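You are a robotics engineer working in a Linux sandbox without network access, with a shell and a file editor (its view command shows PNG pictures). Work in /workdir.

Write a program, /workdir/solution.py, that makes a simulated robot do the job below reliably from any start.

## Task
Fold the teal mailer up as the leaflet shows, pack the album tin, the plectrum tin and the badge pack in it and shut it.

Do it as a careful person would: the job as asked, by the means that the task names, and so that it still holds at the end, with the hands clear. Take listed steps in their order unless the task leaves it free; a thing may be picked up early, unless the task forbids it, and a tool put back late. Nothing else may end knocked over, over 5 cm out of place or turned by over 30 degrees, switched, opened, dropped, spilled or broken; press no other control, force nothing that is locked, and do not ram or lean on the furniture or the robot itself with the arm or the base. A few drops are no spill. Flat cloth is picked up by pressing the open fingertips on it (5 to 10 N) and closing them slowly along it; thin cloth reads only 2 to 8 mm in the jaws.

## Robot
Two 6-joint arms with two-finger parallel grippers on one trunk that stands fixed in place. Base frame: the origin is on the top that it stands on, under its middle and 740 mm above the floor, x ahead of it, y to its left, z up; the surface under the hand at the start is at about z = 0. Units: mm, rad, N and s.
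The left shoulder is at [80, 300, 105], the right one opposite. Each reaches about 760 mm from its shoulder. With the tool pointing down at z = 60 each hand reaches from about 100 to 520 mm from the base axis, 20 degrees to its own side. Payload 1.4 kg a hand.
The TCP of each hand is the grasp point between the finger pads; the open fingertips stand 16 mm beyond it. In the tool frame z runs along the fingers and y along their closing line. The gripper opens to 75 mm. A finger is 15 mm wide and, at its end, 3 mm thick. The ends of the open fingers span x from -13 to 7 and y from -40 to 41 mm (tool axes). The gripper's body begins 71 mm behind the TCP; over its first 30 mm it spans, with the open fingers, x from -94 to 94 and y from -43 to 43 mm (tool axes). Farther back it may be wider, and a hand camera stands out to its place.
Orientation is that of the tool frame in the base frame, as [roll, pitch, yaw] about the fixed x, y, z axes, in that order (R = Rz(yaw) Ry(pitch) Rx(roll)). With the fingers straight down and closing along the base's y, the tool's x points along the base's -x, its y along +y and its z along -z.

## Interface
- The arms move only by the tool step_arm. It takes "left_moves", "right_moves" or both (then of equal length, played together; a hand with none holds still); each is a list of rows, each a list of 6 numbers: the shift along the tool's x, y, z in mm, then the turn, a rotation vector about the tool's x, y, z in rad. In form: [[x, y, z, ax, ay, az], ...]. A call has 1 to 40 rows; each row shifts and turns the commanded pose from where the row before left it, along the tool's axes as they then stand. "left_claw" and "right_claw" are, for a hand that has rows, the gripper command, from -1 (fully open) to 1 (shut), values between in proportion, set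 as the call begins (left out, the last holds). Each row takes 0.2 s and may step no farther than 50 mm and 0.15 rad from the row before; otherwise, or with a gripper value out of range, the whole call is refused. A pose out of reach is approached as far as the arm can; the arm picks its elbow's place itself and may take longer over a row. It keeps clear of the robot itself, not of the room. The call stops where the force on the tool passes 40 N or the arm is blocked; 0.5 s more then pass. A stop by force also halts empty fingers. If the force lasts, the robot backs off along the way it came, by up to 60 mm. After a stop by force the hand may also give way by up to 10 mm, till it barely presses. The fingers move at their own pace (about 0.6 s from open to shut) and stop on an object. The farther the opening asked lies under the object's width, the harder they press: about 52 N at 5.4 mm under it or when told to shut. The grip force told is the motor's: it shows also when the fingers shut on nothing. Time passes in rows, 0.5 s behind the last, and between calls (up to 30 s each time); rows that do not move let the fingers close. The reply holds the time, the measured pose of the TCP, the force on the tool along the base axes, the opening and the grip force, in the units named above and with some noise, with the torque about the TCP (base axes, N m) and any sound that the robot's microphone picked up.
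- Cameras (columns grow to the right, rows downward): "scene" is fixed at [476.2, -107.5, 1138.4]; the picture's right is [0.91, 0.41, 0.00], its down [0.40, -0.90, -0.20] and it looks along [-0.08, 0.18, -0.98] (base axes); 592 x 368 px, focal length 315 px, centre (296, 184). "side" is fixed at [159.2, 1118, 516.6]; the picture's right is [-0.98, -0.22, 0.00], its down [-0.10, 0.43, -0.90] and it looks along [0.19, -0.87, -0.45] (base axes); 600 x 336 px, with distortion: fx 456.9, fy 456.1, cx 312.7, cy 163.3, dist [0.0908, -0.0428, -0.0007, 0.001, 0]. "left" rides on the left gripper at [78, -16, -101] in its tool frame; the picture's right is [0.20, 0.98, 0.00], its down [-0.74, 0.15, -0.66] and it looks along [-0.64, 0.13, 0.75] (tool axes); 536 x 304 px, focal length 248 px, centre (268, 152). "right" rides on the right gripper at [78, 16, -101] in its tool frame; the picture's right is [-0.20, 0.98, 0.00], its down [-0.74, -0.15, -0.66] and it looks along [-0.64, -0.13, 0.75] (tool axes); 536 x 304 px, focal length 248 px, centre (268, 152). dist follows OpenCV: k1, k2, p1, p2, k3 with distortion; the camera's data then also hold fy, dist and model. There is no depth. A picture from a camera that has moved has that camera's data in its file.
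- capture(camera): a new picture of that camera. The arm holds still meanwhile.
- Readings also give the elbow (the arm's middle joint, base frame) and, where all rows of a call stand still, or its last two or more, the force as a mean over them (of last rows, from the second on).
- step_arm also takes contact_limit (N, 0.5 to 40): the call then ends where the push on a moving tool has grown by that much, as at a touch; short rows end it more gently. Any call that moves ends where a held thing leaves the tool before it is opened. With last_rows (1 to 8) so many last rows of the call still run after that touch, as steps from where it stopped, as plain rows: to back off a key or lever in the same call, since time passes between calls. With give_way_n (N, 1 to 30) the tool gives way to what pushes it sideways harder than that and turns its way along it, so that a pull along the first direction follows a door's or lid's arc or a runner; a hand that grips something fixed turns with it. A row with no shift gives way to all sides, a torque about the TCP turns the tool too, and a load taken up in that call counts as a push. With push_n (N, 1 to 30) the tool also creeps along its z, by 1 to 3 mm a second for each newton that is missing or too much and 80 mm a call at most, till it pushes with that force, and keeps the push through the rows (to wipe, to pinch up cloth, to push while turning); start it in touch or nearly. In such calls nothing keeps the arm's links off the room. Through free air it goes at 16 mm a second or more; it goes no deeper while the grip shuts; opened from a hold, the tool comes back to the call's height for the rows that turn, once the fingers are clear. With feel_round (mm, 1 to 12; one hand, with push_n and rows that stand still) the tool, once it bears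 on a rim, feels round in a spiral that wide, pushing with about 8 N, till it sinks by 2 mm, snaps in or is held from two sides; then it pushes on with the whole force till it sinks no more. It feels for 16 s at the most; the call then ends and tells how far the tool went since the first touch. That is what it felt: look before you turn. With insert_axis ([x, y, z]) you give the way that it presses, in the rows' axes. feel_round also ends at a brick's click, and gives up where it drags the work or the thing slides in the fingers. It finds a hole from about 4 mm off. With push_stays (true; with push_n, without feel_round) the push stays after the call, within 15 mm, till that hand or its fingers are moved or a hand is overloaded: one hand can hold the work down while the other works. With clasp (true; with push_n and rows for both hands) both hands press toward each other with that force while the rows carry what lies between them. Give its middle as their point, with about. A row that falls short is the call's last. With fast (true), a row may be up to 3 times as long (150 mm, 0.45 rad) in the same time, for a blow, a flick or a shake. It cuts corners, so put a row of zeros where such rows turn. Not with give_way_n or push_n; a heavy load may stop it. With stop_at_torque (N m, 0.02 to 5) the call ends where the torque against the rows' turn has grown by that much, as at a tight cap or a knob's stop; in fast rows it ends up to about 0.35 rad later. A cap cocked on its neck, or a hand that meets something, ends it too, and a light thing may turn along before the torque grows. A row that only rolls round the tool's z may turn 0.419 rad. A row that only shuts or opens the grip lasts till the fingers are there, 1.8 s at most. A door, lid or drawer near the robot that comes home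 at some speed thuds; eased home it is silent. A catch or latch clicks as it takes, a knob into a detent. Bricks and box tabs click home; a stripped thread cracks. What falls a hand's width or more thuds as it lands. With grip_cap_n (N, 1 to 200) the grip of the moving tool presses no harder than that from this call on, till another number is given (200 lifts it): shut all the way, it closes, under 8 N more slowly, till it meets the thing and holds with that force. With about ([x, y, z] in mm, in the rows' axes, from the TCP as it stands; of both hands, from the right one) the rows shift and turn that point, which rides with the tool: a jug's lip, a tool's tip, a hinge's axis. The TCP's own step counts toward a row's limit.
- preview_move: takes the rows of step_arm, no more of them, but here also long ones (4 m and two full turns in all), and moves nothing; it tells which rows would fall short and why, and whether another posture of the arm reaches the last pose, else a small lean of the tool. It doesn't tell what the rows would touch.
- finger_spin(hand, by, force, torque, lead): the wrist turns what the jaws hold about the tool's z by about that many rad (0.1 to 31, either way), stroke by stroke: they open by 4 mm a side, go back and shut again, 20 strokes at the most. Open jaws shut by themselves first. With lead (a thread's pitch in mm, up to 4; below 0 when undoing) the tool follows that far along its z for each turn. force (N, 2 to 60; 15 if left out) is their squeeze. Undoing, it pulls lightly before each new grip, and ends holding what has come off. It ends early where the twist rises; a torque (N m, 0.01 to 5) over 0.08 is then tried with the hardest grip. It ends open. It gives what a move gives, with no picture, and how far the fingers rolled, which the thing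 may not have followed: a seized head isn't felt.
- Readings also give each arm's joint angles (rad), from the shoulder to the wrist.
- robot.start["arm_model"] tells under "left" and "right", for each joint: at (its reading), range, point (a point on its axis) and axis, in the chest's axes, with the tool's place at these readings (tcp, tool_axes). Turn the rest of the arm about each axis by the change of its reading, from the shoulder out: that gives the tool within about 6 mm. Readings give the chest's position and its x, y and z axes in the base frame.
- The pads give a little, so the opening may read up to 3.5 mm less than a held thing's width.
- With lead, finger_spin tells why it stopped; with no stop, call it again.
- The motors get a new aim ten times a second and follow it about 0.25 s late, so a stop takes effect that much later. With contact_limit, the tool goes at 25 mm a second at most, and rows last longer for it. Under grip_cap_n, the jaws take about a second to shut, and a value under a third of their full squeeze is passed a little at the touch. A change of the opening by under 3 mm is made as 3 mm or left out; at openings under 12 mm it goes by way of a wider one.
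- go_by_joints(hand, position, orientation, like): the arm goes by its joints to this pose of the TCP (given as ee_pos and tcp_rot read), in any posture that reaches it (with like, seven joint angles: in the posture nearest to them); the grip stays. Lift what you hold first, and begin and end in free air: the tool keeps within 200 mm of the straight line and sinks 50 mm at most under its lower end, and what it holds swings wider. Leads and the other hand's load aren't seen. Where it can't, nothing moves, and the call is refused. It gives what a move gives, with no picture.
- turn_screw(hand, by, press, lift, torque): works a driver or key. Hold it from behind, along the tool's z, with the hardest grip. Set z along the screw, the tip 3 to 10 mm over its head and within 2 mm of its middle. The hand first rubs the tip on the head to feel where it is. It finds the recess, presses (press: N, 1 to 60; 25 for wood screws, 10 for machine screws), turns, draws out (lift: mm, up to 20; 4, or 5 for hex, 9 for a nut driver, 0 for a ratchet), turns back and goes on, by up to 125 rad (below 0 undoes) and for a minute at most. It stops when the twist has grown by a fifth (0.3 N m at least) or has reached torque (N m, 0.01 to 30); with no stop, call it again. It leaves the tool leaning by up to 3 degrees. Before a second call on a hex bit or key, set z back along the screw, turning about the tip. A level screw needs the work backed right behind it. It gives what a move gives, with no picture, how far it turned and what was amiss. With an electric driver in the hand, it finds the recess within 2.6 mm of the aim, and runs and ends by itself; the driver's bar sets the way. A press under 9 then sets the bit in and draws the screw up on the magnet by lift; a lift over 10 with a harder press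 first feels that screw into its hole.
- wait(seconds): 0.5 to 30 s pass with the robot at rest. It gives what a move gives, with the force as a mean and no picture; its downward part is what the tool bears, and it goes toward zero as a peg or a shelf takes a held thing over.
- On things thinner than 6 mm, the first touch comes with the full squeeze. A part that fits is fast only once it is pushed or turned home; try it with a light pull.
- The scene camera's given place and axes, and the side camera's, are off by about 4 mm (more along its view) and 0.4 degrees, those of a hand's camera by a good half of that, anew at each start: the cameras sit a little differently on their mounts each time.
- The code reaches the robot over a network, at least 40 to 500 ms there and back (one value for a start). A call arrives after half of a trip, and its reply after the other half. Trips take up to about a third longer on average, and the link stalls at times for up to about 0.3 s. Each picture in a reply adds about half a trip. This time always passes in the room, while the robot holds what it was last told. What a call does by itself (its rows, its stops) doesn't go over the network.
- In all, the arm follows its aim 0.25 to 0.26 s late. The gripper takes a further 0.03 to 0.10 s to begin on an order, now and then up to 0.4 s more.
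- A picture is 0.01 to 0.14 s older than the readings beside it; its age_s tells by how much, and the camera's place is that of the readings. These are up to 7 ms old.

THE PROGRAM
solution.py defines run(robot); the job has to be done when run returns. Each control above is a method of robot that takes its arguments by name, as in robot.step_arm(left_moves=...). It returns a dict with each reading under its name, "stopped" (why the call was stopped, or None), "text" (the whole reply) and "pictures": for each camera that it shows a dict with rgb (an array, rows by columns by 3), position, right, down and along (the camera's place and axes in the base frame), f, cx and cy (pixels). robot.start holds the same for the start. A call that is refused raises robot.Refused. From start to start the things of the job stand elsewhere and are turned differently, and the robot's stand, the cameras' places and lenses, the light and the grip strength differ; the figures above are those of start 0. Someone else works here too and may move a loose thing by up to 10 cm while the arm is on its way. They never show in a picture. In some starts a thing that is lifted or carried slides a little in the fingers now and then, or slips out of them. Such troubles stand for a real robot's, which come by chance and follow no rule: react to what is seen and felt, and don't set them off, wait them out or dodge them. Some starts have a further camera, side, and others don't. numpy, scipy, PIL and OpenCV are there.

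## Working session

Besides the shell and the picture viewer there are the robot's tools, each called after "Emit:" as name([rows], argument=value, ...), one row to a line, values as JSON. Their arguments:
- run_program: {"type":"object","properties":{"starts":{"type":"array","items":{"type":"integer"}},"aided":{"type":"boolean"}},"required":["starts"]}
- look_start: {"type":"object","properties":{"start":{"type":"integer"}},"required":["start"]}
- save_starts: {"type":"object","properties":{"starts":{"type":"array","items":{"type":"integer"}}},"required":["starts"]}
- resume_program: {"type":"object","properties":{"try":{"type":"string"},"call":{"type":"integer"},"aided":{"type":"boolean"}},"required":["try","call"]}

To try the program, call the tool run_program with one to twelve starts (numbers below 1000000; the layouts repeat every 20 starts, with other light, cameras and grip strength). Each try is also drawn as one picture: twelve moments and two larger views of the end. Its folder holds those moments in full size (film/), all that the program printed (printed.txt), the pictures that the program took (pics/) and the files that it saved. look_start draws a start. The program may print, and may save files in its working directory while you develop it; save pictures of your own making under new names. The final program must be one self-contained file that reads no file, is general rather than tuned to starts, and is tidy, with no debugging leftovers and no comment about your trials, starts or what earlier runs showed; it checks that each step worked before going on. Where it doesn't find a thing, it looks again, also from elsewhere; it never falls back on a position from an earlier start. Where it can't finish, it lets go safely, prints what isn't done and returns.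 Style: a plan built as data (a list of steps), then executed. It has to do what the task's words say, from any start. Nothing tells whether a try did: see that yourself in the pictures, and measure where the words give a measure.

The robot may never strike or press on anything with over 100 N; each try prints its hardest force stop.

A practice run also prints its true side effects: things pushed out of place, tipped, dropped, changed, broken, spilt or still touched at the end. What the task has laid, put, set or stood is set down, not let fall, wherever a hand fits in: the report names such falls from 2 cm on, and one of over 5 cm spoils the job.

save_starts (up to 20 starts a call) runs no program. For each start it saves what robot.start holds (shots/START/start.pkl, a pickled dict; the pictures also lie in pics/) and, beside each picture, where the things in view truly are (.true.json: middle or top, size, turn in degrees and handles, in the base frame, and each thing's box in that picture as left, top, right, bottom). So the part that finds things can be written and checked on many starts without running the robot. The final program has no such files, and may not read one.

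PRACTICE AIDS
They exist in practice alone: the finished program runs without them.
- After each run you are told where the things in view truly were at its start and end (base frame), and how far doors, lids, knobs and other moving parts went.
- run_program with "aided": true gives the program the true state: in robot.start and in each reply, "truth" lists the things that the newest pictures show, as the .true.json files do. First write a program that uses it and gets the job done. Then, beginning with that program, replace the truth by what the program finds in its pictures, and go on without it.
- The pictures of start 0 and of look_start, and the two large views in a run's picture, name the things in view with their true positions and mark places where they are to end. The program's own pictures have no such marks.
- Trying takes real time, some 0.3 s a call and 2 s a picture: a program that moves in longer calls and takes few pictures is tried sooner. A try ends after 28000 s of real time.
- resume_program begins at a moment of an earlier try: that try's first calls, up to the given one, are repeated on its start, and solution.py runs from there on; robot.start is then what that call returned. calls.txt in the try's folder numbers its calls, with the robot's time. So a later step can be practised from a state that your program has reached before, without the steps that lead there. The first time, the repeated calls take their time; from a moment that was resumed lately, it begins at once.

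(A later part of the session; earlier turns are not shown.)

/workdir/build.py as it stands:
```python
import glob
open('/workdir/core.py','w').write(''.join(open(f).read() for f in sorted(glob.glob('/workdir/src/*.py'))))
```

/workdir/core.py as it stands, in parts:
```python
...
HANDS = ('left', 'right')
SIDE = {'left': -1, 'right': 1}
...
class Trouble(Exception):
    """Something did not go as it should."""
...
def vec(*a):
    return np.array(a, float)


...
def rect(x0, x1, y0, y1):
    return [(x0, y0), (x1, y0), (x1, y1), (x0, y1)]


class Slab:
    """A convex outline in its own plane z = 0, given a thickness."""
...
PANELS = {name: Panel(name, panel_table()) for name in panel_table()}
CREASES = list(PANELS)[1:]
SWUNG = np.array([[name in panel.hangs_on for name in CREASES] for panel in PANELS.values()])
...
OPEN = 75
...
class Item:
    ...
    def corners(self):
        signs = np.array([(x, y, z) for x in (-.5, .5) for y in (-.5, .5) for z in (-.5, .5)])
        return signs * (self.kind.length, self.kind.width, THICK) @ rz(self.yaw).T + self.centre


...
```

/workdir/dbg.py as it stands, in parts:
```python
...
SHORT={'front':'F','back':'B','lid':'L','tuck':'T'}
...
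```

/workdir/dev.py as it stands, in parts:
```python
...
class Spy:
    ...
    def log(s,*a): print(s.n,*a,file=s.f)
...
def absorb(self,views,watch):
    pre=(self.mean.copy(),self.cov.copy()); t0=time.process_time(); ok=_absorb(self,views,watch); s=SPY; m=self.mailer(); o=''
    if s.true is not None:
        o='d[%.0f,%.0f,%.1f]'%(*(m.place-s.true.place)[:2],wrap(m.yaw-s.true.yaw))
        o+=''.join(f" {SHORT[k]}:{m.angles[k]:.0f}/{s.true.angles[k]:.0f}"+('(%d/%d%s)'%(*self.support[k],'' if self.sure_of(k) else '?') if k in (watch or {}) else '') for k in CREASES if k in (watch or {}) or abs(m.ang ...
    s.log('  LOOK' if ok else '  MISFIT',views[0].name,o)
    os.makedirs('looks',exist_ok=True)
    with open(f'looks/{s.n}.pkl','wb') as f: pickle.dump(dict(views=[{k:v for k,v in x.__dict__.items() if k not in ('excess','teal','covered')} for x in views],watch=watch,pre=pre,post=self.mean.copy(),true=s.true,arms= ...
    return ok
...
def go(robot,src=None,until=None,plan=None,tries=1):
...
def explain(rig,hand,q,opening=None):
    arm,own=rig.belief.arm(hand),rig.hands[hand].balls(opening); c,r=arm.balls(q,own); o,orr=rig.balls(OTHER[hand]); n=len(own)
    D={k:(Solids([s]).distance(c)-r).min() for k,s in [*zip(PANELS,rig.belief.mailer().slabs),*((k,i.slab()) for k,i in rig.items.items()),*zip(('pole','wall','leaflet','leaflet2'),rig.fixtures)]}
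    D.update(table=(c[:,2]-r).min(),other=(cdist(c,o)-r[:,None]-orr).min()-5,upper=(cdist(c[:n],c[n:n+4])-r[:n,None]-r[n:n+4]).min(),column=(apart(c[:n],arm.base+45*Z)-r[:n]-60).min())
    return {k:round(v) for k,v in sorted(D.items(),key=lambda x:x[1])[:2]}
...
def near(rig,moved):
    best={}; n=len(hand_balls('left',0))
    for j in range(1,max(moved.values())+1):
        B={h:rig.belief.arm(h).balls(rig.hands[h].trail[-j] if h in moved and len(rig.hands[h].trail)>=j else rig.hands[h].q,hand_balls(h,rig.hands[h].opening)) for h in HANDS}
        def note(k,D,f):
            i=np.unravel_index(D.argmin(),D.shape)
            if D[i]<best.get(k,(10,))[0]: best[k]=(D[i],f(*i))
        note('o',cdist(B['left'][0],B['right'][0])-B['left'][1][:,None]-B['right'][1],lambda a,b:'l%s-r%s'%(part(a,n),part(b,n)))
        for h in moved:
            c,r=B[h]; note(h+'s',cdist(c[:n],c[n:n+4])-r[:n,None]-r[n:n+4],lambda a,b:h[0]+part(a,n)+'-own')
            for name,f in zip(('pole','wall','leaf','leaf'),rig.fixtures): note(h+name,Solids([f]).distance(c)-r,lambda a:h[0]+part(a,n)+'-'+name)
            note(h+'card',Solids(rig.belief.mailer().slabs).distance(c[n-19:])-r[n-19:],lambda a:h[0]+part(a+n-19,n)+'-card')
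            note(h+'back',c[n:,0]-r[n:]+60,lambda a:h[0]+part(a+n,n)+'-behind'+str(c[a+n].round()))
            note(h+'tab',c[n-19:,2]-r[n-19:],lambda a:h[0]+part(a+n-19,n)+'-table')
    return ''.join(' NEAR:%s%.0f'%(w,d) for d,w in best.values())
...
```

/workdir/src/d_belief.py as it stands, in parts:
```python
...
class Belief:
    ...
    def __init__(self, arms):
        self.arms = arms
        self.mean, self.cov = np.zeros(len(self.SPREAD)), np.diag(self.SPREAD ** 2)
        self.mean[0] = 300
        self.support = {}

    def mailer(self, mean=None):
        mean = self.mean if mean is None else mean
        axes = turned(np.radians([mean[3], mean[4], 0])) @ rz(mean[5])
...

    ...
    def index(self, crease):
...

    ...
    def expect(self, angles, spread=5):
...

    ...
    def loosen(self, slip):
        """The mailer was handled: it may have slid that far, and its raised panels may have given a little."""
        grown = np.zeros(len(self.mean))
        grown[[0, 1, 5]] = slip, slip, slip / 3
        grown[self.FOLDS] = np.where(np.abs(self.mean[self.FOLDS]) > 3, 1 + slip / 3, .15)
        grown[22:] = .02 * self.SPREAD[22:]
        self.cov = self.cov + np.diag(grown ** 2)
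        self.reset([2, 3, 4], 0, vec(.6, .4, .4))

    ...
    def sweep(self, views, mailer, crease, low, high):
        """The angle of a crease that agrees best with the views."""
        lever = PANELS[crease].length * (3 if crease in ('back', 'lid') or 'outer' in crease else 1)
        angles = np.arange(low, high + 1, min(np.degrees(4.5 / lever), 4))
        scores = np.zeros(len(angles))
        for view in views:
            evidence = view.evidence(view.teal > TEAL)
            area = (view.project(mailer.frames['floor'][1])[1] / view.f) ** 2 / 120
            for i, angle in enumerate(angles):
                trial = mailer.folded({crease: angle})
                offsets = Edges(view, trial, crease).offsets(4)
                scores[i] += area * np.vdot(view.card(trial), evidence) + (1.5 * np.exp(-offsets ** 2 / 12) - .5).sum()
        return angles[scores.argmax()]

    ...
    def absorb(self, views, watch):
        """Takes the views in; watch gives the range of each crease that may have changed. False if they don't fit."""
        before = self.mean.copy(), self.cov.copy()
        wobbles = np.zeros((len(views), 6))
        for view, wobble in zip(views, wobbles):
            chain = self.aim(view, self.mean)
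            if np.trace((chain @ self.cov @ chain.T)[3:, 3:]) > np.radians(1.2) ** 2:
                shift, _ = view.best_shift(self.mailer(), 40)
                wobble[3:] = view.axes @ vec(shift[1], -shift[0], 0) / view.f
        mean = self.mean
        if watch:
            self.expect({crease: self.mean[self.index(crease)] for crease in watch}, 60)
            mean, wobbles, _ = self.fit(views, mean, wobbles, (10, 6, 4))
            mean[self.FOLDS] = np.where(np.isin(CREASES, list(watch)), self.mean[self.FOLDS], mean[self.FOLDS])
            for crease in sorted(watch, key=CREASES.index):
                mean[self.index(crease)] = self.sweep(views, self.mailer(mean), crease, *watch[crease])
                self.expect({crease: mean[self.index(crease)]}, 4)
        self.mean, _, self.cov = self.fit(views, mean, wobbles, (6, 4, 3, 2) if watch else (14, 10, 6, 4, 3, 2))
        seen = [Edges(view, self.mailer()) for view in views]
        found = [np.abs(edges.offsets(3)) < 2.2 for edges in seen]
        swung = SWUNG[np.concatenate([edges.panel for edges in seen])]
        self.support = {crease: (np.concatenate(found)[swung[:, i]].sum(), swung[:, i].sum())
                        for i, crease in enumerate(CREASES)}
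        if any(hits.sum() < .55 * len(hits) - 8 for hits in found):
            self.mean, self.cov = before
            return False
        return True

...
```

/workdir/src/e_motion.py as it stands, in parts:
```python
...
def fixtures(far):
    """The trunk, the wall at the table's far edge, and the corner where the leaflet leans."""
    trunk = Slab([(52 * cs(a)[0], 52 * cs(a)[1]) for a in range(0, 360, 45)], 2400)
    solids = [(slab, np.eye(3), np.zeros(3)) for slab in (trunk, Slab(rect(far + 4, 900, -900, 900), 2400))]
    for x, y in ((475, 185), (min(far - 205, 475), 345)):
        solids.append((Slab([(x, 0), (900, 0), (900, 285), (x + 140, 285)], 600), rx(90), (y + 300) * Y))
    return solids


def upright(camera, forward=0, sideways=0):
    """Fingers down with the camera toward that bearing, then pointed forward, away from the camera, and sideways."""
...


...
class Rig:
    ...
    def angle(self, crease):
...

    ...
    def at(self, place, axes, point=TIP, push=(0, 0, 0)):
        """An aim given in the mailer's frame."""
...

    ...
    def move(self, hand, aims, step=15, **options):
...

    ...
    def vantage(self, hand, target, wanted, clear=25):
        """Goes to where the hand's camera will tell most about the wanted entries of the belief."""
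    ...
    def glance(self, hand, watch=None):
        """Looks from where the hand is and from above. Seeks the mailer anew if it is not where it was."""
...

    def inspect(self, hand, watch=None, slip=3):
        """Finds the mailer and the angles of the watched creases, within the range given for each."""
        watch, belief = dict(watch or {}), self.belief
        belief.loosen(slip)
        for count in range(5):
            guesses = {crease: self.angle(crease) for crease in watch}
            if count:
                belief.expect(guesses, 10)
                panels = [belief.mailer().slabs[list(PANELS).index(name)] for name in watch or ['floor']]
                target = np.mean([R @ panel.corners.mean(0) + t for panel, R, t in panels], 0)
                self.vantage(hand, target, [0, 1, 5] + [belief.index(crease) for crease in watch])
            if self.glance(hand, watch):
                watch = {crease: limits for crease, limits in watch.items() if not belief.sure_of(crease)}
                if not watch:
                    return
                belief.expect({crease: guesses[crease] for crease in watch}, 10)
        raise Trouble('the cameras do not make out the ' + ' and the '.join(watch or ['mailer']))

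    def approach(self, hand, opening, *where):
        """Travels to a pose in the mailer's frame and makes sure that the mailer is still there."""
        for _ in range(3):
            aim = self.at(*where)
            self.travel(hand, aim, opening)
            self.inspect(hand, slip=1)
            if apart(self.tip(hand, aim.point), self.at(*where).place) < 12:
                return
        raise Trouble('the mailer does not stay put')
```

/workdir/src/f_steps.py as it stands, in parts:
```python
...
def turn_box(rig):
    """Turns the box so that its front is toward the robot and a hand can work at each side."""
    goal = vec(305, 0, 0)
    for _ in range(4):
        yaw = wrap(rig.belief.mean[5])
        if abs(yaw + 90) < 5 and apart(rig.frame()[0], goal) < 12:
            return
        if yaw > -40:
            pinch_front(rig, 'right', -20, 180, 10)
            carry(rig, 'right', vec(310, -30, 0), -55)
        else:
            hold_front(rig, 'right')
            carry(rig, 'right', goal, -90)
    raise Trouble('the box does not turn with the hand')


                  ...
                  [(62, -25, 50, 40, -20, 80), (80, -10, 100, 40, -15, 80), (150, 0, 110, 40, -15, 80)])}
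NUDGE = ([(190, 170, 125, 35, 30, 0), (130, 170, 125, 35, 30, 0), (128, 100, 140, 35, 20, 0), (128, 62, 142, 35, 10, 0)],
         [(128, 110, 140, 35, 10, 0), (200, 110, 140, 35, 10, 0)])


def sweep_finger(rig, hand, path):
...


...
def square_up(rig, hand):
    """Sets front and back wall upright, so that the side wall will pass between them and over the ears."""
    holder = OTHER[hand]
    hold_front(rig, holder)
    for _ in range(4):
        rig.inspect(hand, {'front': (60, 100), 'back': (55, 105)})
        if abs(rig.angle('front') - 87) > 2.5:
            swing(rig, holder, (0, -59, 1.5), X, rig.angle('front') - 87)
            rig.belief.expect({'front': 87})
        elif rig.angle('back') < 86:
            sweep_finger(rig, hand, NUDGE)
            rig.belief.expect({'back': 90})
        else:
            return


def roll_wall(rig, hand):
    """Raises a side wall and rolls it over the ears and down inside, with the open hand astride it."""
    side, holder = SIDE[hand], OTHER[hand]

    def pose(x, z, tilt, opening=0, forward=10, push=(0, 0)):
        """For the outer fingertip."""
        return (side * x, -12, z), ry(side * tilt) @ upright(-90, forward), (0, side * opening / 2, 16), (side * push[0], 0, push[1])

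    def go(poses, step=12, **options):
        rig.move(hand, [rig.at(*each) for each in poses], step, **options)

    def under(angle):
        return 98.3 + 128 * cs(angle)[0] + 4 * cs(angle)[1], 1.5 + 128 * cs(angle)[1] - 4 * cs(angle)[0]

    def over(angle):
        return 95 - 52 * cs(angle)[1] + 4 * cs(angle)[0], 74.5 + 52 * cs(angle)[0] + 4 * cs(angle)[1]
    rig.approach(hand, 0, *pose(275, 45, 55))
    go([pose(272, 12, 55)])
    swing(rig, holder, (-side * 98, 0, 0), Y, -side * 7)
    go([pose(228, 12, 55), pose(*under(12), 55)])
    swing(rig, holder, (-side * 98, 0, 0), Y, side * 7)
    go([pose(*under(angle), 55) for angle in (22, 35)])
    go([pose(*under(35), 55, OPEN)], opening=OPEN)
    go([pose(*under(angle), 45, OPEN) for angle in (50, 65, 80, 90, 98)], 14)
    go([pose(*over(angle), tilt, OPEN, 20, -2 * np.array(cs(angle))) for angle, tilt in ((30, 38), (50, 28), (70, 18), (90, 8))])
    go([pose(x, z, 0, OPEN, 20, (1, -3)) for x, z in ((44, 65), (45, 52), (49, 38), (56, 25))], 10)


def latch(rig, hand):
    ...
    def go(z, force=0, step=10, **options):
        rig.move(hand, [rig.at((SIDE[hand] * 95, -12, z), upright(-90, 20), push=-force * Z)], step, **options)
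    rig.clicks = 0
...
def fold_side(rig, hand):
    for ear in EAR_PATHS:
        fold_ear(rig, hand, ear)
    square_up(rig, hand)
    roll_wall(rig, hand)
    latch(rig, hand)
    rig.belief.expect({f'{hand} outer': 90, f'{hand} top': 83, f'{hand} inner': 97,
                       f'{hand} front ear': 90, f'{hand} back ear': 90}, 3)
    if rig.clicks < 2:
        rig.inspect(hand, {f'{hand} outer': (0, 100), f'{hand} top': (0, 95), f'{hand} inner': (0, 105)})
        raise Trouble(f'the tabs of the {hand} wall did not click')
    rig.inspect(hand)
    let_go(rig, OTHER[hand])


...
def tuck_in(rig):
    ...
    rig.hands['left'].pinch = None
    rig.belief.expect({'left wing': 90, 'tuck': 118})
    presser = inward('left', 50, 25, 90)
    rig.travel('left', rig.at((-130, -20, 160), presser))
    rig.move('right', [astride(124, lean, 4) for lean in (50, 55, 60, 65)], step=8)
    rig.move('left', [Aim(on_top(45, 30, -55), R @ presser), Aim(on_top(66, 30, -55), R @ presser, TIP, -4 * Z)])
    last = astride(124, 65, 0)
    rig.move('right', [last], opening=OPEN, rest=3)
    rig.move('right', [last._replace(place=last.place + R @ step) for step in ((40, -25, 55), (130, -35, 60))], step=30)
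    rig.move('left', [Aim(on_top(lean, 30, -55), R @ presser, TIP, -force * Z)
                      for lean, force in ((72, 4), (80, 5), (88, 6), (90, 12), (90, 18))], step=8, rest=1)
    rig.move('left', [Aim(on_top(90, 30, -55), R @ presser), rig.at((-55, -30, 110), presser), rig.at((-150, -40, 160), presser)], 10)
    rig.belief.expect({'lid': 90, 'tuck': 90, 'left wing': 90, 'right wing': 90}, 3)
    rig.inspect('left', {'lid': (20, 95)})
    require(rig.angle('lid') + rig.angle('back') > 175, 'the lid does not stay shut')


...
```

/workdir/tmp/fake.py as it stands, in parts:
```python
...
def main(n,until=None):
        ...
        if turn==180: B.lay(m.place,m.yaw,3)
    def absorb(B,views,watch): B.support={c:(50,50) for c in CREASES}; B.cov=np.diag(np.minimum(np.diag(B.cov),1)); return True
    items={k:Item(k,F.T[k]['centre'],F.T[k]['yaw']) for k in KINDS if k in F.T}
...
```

View /workdir/tmp/v.png

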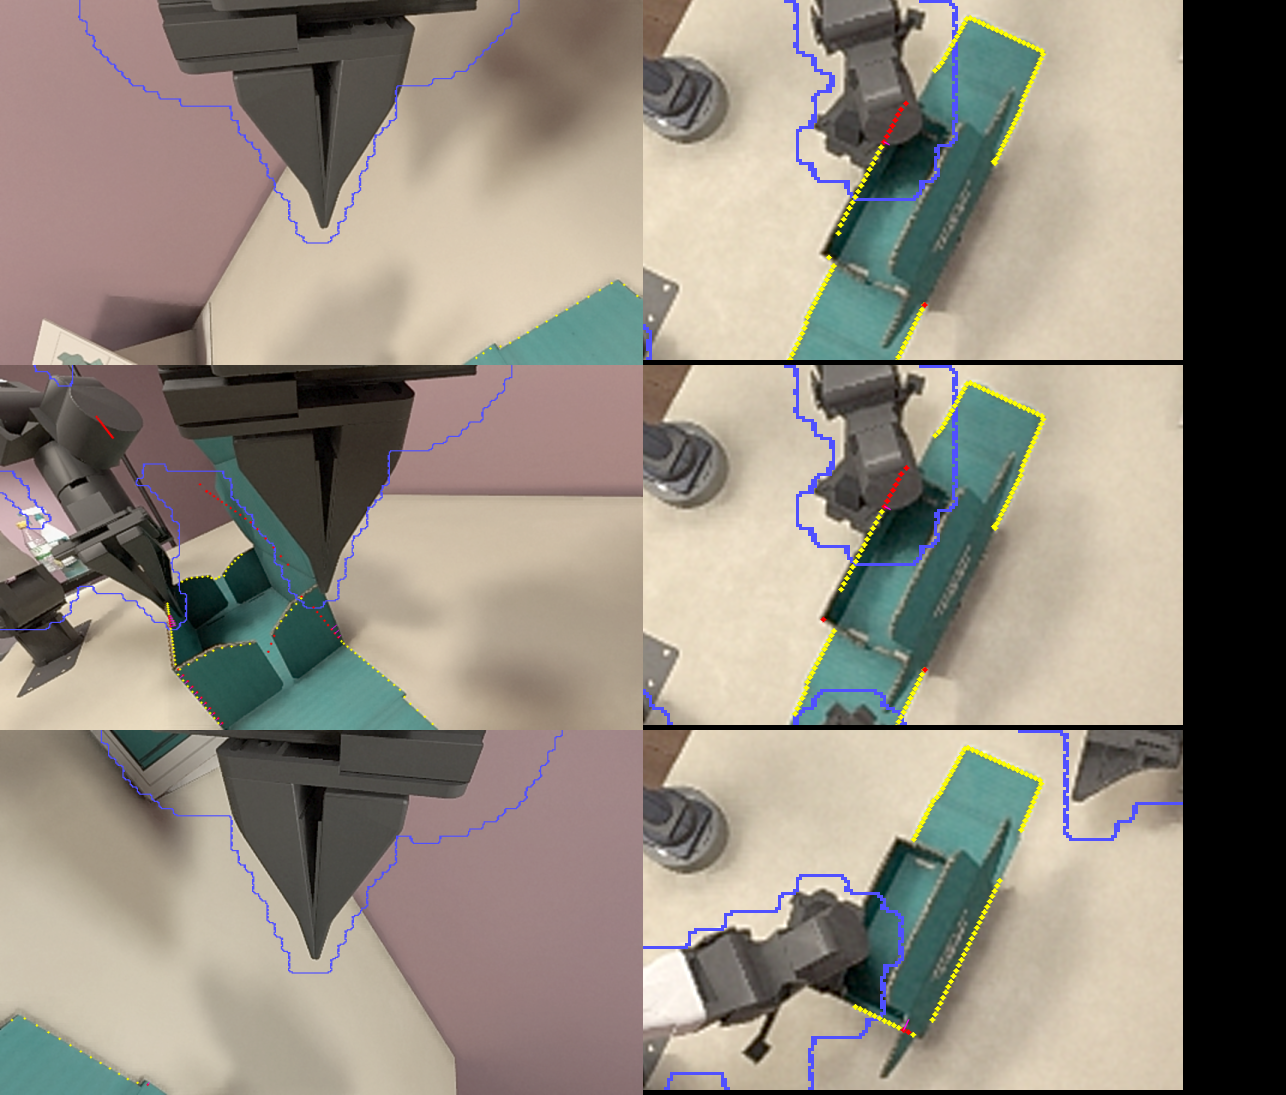

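```bash
cd /workdir; python - <<'E'
p='src/e_motion.py'; s=open(p).read()
s=s.replace('''    """The trunk, the wall at the table's far edge, and the corner where the leaflet leans."""''','''    """The trunk, the wall at the table's far edge, the furniture behind the robot, and the corner of the leaflet."""''')
s=s.replace('''    solids = [(slab, np.eye(3), np.zeros(3)) for slab in (trunk, Slab(rect(far + 4, 900, -900, 900), 2400))]
''','''    room = [rect(far + 4, 900, -900, 900), [(-80, -900), (-80, -250), (-130, 300), (-130, 900), (-600, 0)]]
    solids = [(slab, np.eye(3), np.zeros(3)) for slab in [trunk] + [Slab(outline, 2400) for outline in room]]
''').replace("[(-80, -900), (-80, -250), (-130, 300), (-130, 900), (-600, 0)]","[(-70, -900), (-85, -250), (-150, 900), (-600, 0)]")
a=s.index("    def inspect(self, hand, watch=None, slip=3):"); b=s.index("    def approach(")
s=s[:a]+'''    def inspect(self, hand, watch=None, slip=3):
        """Finds the mailer and the angles of the watched creases, within the range given for each.
        An angle that is not as expected has to be seen twice. Creases that don't fit the pictures are watched too."""
        belief, needed = self.belief, set(watch or ())
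        watch, guesses = dict(watch or {}), {crease: [self.angle(crease)] for crease in CREASES}
        belief.loosen(slip)
        for count in range(6):
            belief.expect({crease: guesses[crease][-1] for crease in watch}, 10)
            if count:
                panels = [belief.mailer().slabs[list(PANELS).index(name)] for name in watch or ['floor']]
                target = np.mean([R @ panel.corners.mean(0) + t for panel, R, t in panels], 0)
                self.vantage(hand, target, [0, 1, 5] + [belief.index(crease) for crease in watch])
            fitted = self.glance(hand, watch)
            for crease in filter(belief.sure_of, list(watch) if fitted else ()):
                if np.abs(np.subtract(guesses[crease], self.angle(crease))).min() < 9:
                    del watch[crease]
                guesses[crease].append(self.angle(crease))
            for crease in belief.misfits() if count < 3 else ():
                watch.setdefault(crease, (max(self.angle(crease) - 90, -50), min(self.angle(crease) + 40, 120)))
            if fitted and not (watch if count < 3 else needed & set(watch)):
                return belief.expect({crease: guesses[crease][-1] for crease in watch}, 6)
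        raise Trouble('the cameras do not make out the ' + ' and the '.join(watch or ['mailer']))

'''+s[b:]
open(p,'w').write(s)
p='src/d_belief.py'; s=open(p).read()
s=s.replace("        self.support = {}\n","        self.tally = np.zeros((2, 2, len(PANELS)))     # edge points found and sought: by a hand's camera, by all\n        self.fast = []                                 # creases that can't move any more\n")
s=s.replace("        grown[22:] = .02","        grown[[self.index(crease) for crease in self.fast]] = 0\n        grown[22:] = .02")
s=s.replace("        scores = np.zeros(len(angles))\n","        scores = -6 * np.log1p(((angles - self.mean[self.index(crease)]) / 12) ** 2)\n")
a=s.index("        swung = SWUNG[np.concatenate"); 
s=s[:a]+'''        counts = np.array([[np.bincount(edges.panel, weights, len(PANELS)) for weights in (hits, np.ones(len(hits)))]
                           for edges, hits in zip(seen, found)])
        self.tally = np.array([counts[[view.name in HANDS for view in views]].sum(0), counts.sum(0)])
        if any(hits.sum() < .55 * len(hits) - 8 for hits in found):
            self.mean, self.cov = before
            return False
        return True

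    def sure_of(self, crease):
        (near, _), (found, sought) = self.tally @ SWUNG[:, CREASES.index(crease)]
        return (near >= 8 or found >= 45) and found >= .6 * sought and self.cov[self.index(crease), self.index(crease)] < 2.5 ** 2

    def misfits(self):
        """Creases whose panels are not where the last pictures were expected to show them."""
        found, sought = self.tally[0] @ SWUNG
        return [crease for crease, hits, count in zip(CREASES, found, sought)
                if hits < .4 * count - 5 and crease not in self.fast]
'''
open(p,'w').write(s)
p='src/f_steps.py'; s=open(p).read()
s=s.replace("go([pose(*over(angle), tilt, OPEN, 20, -2","go([pose(*over(angle), tilt, OPEN, 28, -2").replace("pose(x, z, 0, OPEN, 20, (1, -3))","pose(x, z, 0, OPEN, 28, (1, -3))").replace("rig.at((SIDE[hand] * 95, -12, z), upright(-90, 20)","rig.at((SIDE[hand] * 95, -12, z), upright(-90, 28)")
s=s.replace("""    rig.belief.expect({f'{hand} outer': 90, f'{hand} top': 83, f'{hand} inner': 97,
                       f'{hand} front ear': 90, f'{hand} back ear': 90}, 3)
""","""    latched = {f'{hand} outer': 90, f'{hand} top': 80, f'{hand} inner': 99, f'{hand} front ear': 90, f'{hand} back ear': 90}
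    rig.belief.expect(latched, 1)
""").replace("did not click')\n    rig.inspect(hand)\n","did not click')\n    rig.belief.fast += latched\n    rig.inspect(hand)\n")
s=s.replace("    goal = vec(305, 0, 0)","    goal = vec(318, 0, 0)").replace("vec(310, -30, 0), -55","vec(320, -30, 0), -55")
s=s.replace("""    rig.move('right', [last._replace(place=last.place + R @ step) for step in ((40, -25, 55), (130, -35, 60))], step=30)
""","""    rig.move('right', [last._replace(place=last.place + R @ (20, -22, 50)), rig.at((130, -20, 190), upright(0, 20))], step=30)
""")
s=s.replace("""NUDGE = ([(190, 170, 125, 35, 30, 0), (130, 170, 125, 35, 30, 0), (128, 100, 140, 35, 20, 0), (128, 62, 142, 35, 10, 0)],
         [(128, 110, 140, 35, 10, 0), (200, 110, 140, 35, 10, 0)])
""","")
s=s.replace("""            sweep_finger(rig, hand, NUDGE)
""","""            y = 85 + 125 / np.tan(np.radians(rig.angle('back')))
            sweep_finger(rig, hand, ([(190, y, 125, 35, 20, 0), (130, y, 125, 35, 20, 0), (128, 62, 142, 35, 10, 0)],
                                     [(128, 100, 140, 35, 10, 0), (200, 100, 140, 35, 10, 0)]))
""")
open(p,'w').write(s)
p='dev.py'; s=open(p).read()
s=s.replace("('(%d/%d%s)'%(*self.support[k],'' if self.sure_of(k) else '?')","('(%d,%d/%d%s)'%(*(self.tally@SWUNG[:,CREASES.index(k)]).ravel()[[0,2,3]],'' if self.sure_of(k) else '?')")
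s=s.replace("    s.log('  LOOK' if ok else '  MISFIT',views[0].name,o)","    s.log('  LOOK' if ok else '  MISFIT',views[0].name,o,*['~'+SHORT[k] for k in self.misfits()])")
s=s.replace("('pole','wall','leaflet','leaflet2')","('pole','wall','behind','leaflet','leaflet2')").replace("('pole','wall','leaf','leaf')","('pole','wall','behind','leaf','leaf')")
s='\n'.join(l for l in s.split('\n') if "note(h+'back'" not in l and "note(h+'card'" not in l)
open(p,'w').write(s)
p='tmp/fake.py'; s=open(p).read()
s=s.replace("B.support={c:(50,50) for c in CREASES};","B.tally[:]=50;")
open(p,'w').write(s)
E
python build.py; python tmp/fake.py "" 0; grep -E "NEAR|MARGIN|!!|TIGHT" /tmp/dry/log.txt | sed -E 's/ e\[[^]]*\] F\[[^]]*\]//g' | cut -c1-150
```

```text
367 
43    MARGIN right 0.03 [2.5 1.2 0.6 0.  1.1 0.7]
125    TIGHT left {'other': -63, 'floor': 35} [317. -72.  55.]
167 fold_back  l[-55,7,27] GAP-11 NEAR:lcam-rpalm-1 
168 fold_back  l[-55,5,23] GAP-1 NEAR:lcam-rpalm-3 
169 fold_back  l[-55,160,85] NEAR:lcam-rpalm-2 
197 sweep_finger  l[-56,64,25] NEAR:lpalm-leaf5 
209    TIGHT left {'other': 7, 'front': 28} [239.  55. 118.]
255    TIGHT right {'other': 6, 'front': 33} [253. -55. 119.]
292    TIGHT right {'other': -54, 'tuck': 23} [284.  -0. 131.]
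```

```bash
cd /workdir && wc -l src/*.py dev.py build.py
```

```text
  191 src/a_geom.py
   91 src/b_arm.py
  231 src/c_view.py
  180 src/d_belief.py
  348 src/e_motion.py
  643 src/f_steps.py
   63 src/g_plan.py
  106 dev.py
    2 build.py
 1855 total
```

```bash
cd /workdir && cat src/a_geom.py src/b_arm.py
```

```text
"""Folds the teal mailer up as its leaflet shows, packs the three things in it and shuts it.

The cameras fit a model of the mailer, a tree of stiff panels, to the edges that they see; the same
fit finds out by how much the arms' readings are off. All handling is laid out in the mailer's own
frame. PLAN, at the end, lists the steps. Each step looks at what it did and is tried again if need be.
Lengths are in mm, forces in N and angles in degrees, but those of joints in rad.
"""
import copy
import itertools
from collections import namedtuple

import cv2
import numpy as np
from scipy.linalg import block_diag
from scipy.spatial.distance import cdist
from scipy.spatial.transform import Rotation

X, Y, Z = np.eye(3)
HANDS = ('left', 'right')
SIDE = {'left': -1, 'right': 1}
OTHER = {'left': 'right', 'right': 'left'}


class Trouble(Exception):
    """Something did not go as it should."""


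# ---------------------------------------------------------------- small geometry

def vec(*a):
    return np.array(a, float)


def unit(v):
    return np.asarray(v, float) / np.linalg.norm(v)


def cs(deg):
    return np.cos(np.radians(deg)), np.sin(np.radians(deg))


def wrap(deg):
    return (deg + 180) % 360 - 180


def turned(rotvec):
    return cv2.Rodrigues(np.asarray(rotvec, float))[0]


def rotvec(R):
    return Rotation.from_matrix(R).as_rotvec()


def rx(deg):
    return turned(X * np.radians(deg))


def ry(deg):
    return turned(Y * np.radians(deg))


def rz(deg):
    return turned(Z * np.radians(deg))


def squared_up(M):
    U, _, V = np.linalg.svd(M)
    return U @ V


def apart(a, b):
    return np.linalg.norm(np.subtract(a, b), axis=-1)


def rect(x0, x1, y0, y1):
    return [(x0, y0), (x1, y0), (x1, y1), (x0, y1)]


class Slab:
    """A convex outline in its own plane z = 0, given a thickness."""

    def __init__(self, outline, thickness):
        corners = np.array([(x, y, 0) for x, y in outline], float)
        if cv2.contourArea(corners[:, :2].astype(np.float32), True) < 0:
            corners = corners[::-1]
        self.corners = corners
        self.sides = np.roll(corners, -1, 0) - corners
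        self.outward = np.array([unit(np.cross(side, Z)) for side in self.sides])
        self.limits = (self.outward * corners).sum(1)
        padded = np.arange(10) % len(corners)
        self.face_normals = np.vstack([Z, -Z, self.outward[padded]])
        self.face_limits = np.r_[thickness / 2, thickness / 2, self.limits[padded]]


class Solids:
    """Slabs placed in the room, each given as (slab, rotation, shift)."""

    def __init__(self, placed):
        self.normals = np.array([slab.face_normals @ R.T for slab, R, _ in placed])
        self.limits = np.array([slab.face_limits + slab.face_normals @ R.T @ t for slab, R, t in placed])

    def along_normals(self, vectors):
        return (vectors @ self.normals.reshape(-1, 3).T).reshape(len(vectors), *self.limits.shape)

    def distance(self, points):
        beyond = self.along_normals(points) - self.limits
        return np.hypot(np.maximum(beyond[..., :2].max(2), 0), np.maximum(beyond[..., 2:].max(2), 0)).min(1)

    def first_hit(self, eye, rays):
        """How far along each ray the nearest slab begins."""
        rate = self.along_normals(rays) + 1e-12
        reach = (self.limits - self.normals @ eye) / rate
        enter, leave = np.where(rate < 0, reach, 0).max(2), np.where(rate > 0, reach, np.inf).min(2)
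        return np.where(enter < leave, enter, np.inf).min(1)


# ---------------------------------------------------------------- the mailer
# Mailer frame: origin under the middle of its floor, X to its right, Y toward the lid, Z up.

CARD = 3


def panel_table():
    """name: (parent, a point on the crease, the way from the crease into the panel, flat outline)"""
    ear = [(95, 62.5), (148, 62.5), (148, 114), (125, 127), (95, 129)]
    wing = [(87, 135), (100, 136), (117, 144), (134, 160), (150, 181), (150, 216), (87, 239)]
    tuck = [(-81, 246.6), (81, 246.6), (81, 298), (76, 308), (66, 313), (-66, 313), (-76, 308), (-81, 298)]
    table = {'floor': (None, (0, 0), (0, 1), rect(-98.3, 98.3, -59, 59)),
             'front': ('floor', (0, -59), (0, -1), rect(-95, 95, -131.5, -59)),
             'back': ('floor', (0, 59), (0, 1), rect(-95, 95, 59, 131.8)),
             'lid': ('back', (0, 131.8), (0, 1), rect(-87, 87, 131.8, 246.6)),
             'tuck': ('lid', (0, 246.6), (0, 1), tuck)}
    for hand, s in SIDE.items():
        for name, parent, outline in (('front ear', 'front', [(x, -y) for x, y in ear]), ('back ear', 'back', ear),
                                      ('wing', 'lid', wing), ('outer', 'floor', rect(98.3, 171.3, -59, 59)),
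                                      ('top', hand + ' outer', rect(171.3, 178, -57, 57)),
                                      ('inner', hand + ' top', [(178, -56), (249, -53), (249, 53), (178, 56)])):
            table[hand + ' ' + name] = (parent, (s * outline[0][0], 0), (s, 0), [(s * x, y) for x, y in outline])
    return table


class Panel(Slab):
    """One stiff piece of card, with points along its edges for the cameras to look for."""

    def __init__(self, name, table):
        self.parent, crease, away, outline = table[name]
        super().__init__(outline, CARD)
        self.crease, self.away = vec(*crease, 0), vec(*away, 0)
        self.axis = np.cross(self.away, Z)
        self.length = ((self.corners - self.crease) @ self.away).max()
        creases = [vec(*c, 0) for n, (parent, c, _, _) in table.items() if parent and name in (n, parent)]
        rows = []
        for corner, side, out, limit in zip(self.corners, self.sides, self.outward, self.limits):
            is_cut = not any(abs(out @ c - limit) < .1 and abs(out @ unit(c)) > .999 for c in creases)
            count = int(np.linalg.norm(side) / 6)
            rows += [(*(corner + side * (i + .5) / count), *out, is_cut) for i in range(count)]
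        rows = np.array(rows)
        self.points, self.normals, self.cut = rows[:, :3], rows[:, 3:6], rows[:, 6] > 0
        self.hangs_on = []
        while table[name][0]:
            self.hangs_on.append(name)
            name = table[name][0]


PANELS = {name: Panel(name, panel_table()) for name in panel_table()}
CREASES = list(PANELS)[1:]
SWUNG = np.array([[name in panel.hangs_on for name in CREASES] for panel in PANELS.values()])


class Mailer:
    """Where the mailer lies and the angle of each crease; frames take each flat panel to its place."""

    def __init__(self, place, axes, angles):
        self.place, self.axes, self.angles = place, axes, angles
        self.frames = {'floor': (axes, place + axes @ Z * CARD / 2)}
        for name in CREASES:
            panel = PANELS[name]
            R, t = self.frames[panel.parent]
            fold = turned(panel.axis * np.radians(angles[name]))
            self.frames[name] = (R @ fold, t + R @ (panel.crease - fold @ panel.crease))
        self.slabs = [(PANELS[name], R, t) for name, (R, t) in self.frames.items()]

    @property
    def yaw(self):
        return np.degrees(np.arctan2(self.axes[1, 0], self.axes[0, 0]))

    def folded(self, angles):
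        return Mailer(self.place, self.axes, self.angles | angles)

    def moved(self, shift, turn=0):
        return Mailer(self.place + shift, rz(turn) @ self.axes, self.angles)


# ---------------------------------------------------------------- arm kinematics

JOINTS = [0, 1, 3, 4, 5, 6]
STIFFNESS = vec(80, 80, 80, 10, 10, 10)                   # N m / rad
FRICTION = np.radians([.2, .63, .48, .46, .46, .36])      # by so much a joint stops short of its aim
BACKLASH = np.radians([.16, .02, 0, .04, .06, .05])       # and by so much more than it reads
LEVERS = vec(400, 400, 300, 200, 200, 100)                # about how far a rad of each joint moves the hand
TIP = vec(0, 0, 16)
OPEN = 75


def hand_balls(hand, opening):
    """Balls (x, y, z, radius) in the tool frame that stand for the fingers, the palm and the camera."""
    balls = []
    for height, flare, radius in ((3, 5, 3.5), (11, 10, 4.5), (20, 16, 5.5), (31, 23, 7), (44, 31, 9), (60, 44, 12)):
        for x in np.linspace(9 - radius, -flare, 2 + height // 18):
            balls += [(x, s * (opening / 2 + radius - 2), 16 - height, radius) for s in (-1, 1)]
    balls += [(x, y, -74, 19) for x in (-78, -53, -28, -4) for y in (-29, 0, 29)]
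    balls += [(-42, 0, z, 34) for z in (-110, -145, -180)] + [(-76, 0, -100, 22)]
    return np.array(balls + [(x, 16 * SIDE[hand] * x / 84, -112, r) for x, r in ((10, 14), (40, 12), (84, 23))])


class Arm:
    def __init__(self, model, chest):
        self.zero = np.array(model['at'])[JOINTS]
        self.range = np.array(model['range'])[JOINTS]
        self.points = np.array(model['point'])[JOINTS] + chest
        self.axes = np.array([unit(model['axis'][i]) for i in JOINTS])
        self.tcp = np.array(model['tcp']) + chest
        self.tool = squared_up(np.array(model['tool_axes']).T)
        self.base = self.points[0] * (1, 1, 0)

    def off_by(self, errors):
        """The same arm with its six joints' zeros, its base's place and its base's axes off."""
        arm, turn = copy.copy(self), turned(errors[9:12])
        arm.zero, arm.axes, arm.tool = self.zero - errors[:6], self.axes @ turn.T, turn @ self.tool
        arm.points, arm.tcp = ((p - self.base) @ turn.T + self.base + errors[6:9] for p in (self.points, self.tcp))
        return arm

    def chain(self, q):
        """The tool's place and axes, and each joint's point and axis."""
        R, t, points, axes = np.eye(3), np.zeros(3), [], []
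        for point, axis, change in zip(self.points, self.axes, q - self.zero):
            points.append(R @ point + t)
            axes.append(R @ axis)
            step = turned(axis * change)
            t, R = t + R @ (point - step @ point), R @ step
        return R @ self.tcp + t, R @ self.tool, np.array(points), np.array(axes)

    def pose(self, q):
        return self.chain(q)[:2]

    def jacobian(self, q, point):
        _, _, points, axes = self.chain(q)
        return np.vstack([np.cross(axes, point - points).T, axes.T])

    def solve(self, place, R, q, rounds=40):
        """Joint angles for a pose, sought from q on, and by how many mm they miss it."""
        low, high = self.range[:, 0] + .02, self.range[:, 1] - .02
        for _ in range(rounds):
            p0, R0, points, axes = self.chain(q)
            error = np.concatenate([place - p0, 200 * cv2.Rodrigues(R @ R0.T)[0][:, 0]])
            if np.abs(error).max() < .1:
                break
            J = np.vstack([np.cross(axes, p0 - points).T, 200 * axes.T])
            step = J.T @ np.linalg.solve(J @ J.T + 25 * np.eye(6), error)
            q = np.clip(q + step * min(1, .5 / np.abs(step).max()), low, high)
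        return q, np.linalg.norm(error)

    def posture(self, place, R):
        """Joint angles for a pose, in the usual posture."""
        bearing = np.arctan2(*(place - self.base)[1::-1])
        camera = np.radians(wrap(np.degrees(np.arctan2(R[1, 0], R[0, 0]) - bearing) + 180))
        tries = []
        for roll in (np.clip(camera, -1.5, 1.5), -np.clip(camera, -1.5, 1.5), 0):
            tries.append(self.solve(place, R, np.r_[-bearing, self.zero[1:5], roll], 25))
            if tries[-1][1] < .5:
                break
        return min(tries, key=lambda found: found[1])

    def margin(self, q):
        return min((q - self.range[:, 0]).min(), (self.range[:, 1] - q).min())

    def balls(self, q, hand):
        """The hand's balls in the room, followed by twelve along the links."""
        p, R, joints, _ = self.chain(q)
        spine = np.array([a + (b - a) * f for a, b in (joints[1:3], joints[2:4]) for f in (0, .2, .4, .6, .8)])
        centres = np.vstack([p + hand[:, :3] @ R.T, spine, joints[3:5]])
        return centres, np.concatenate([hand[:, 3], np.full(12, 44.)])
```

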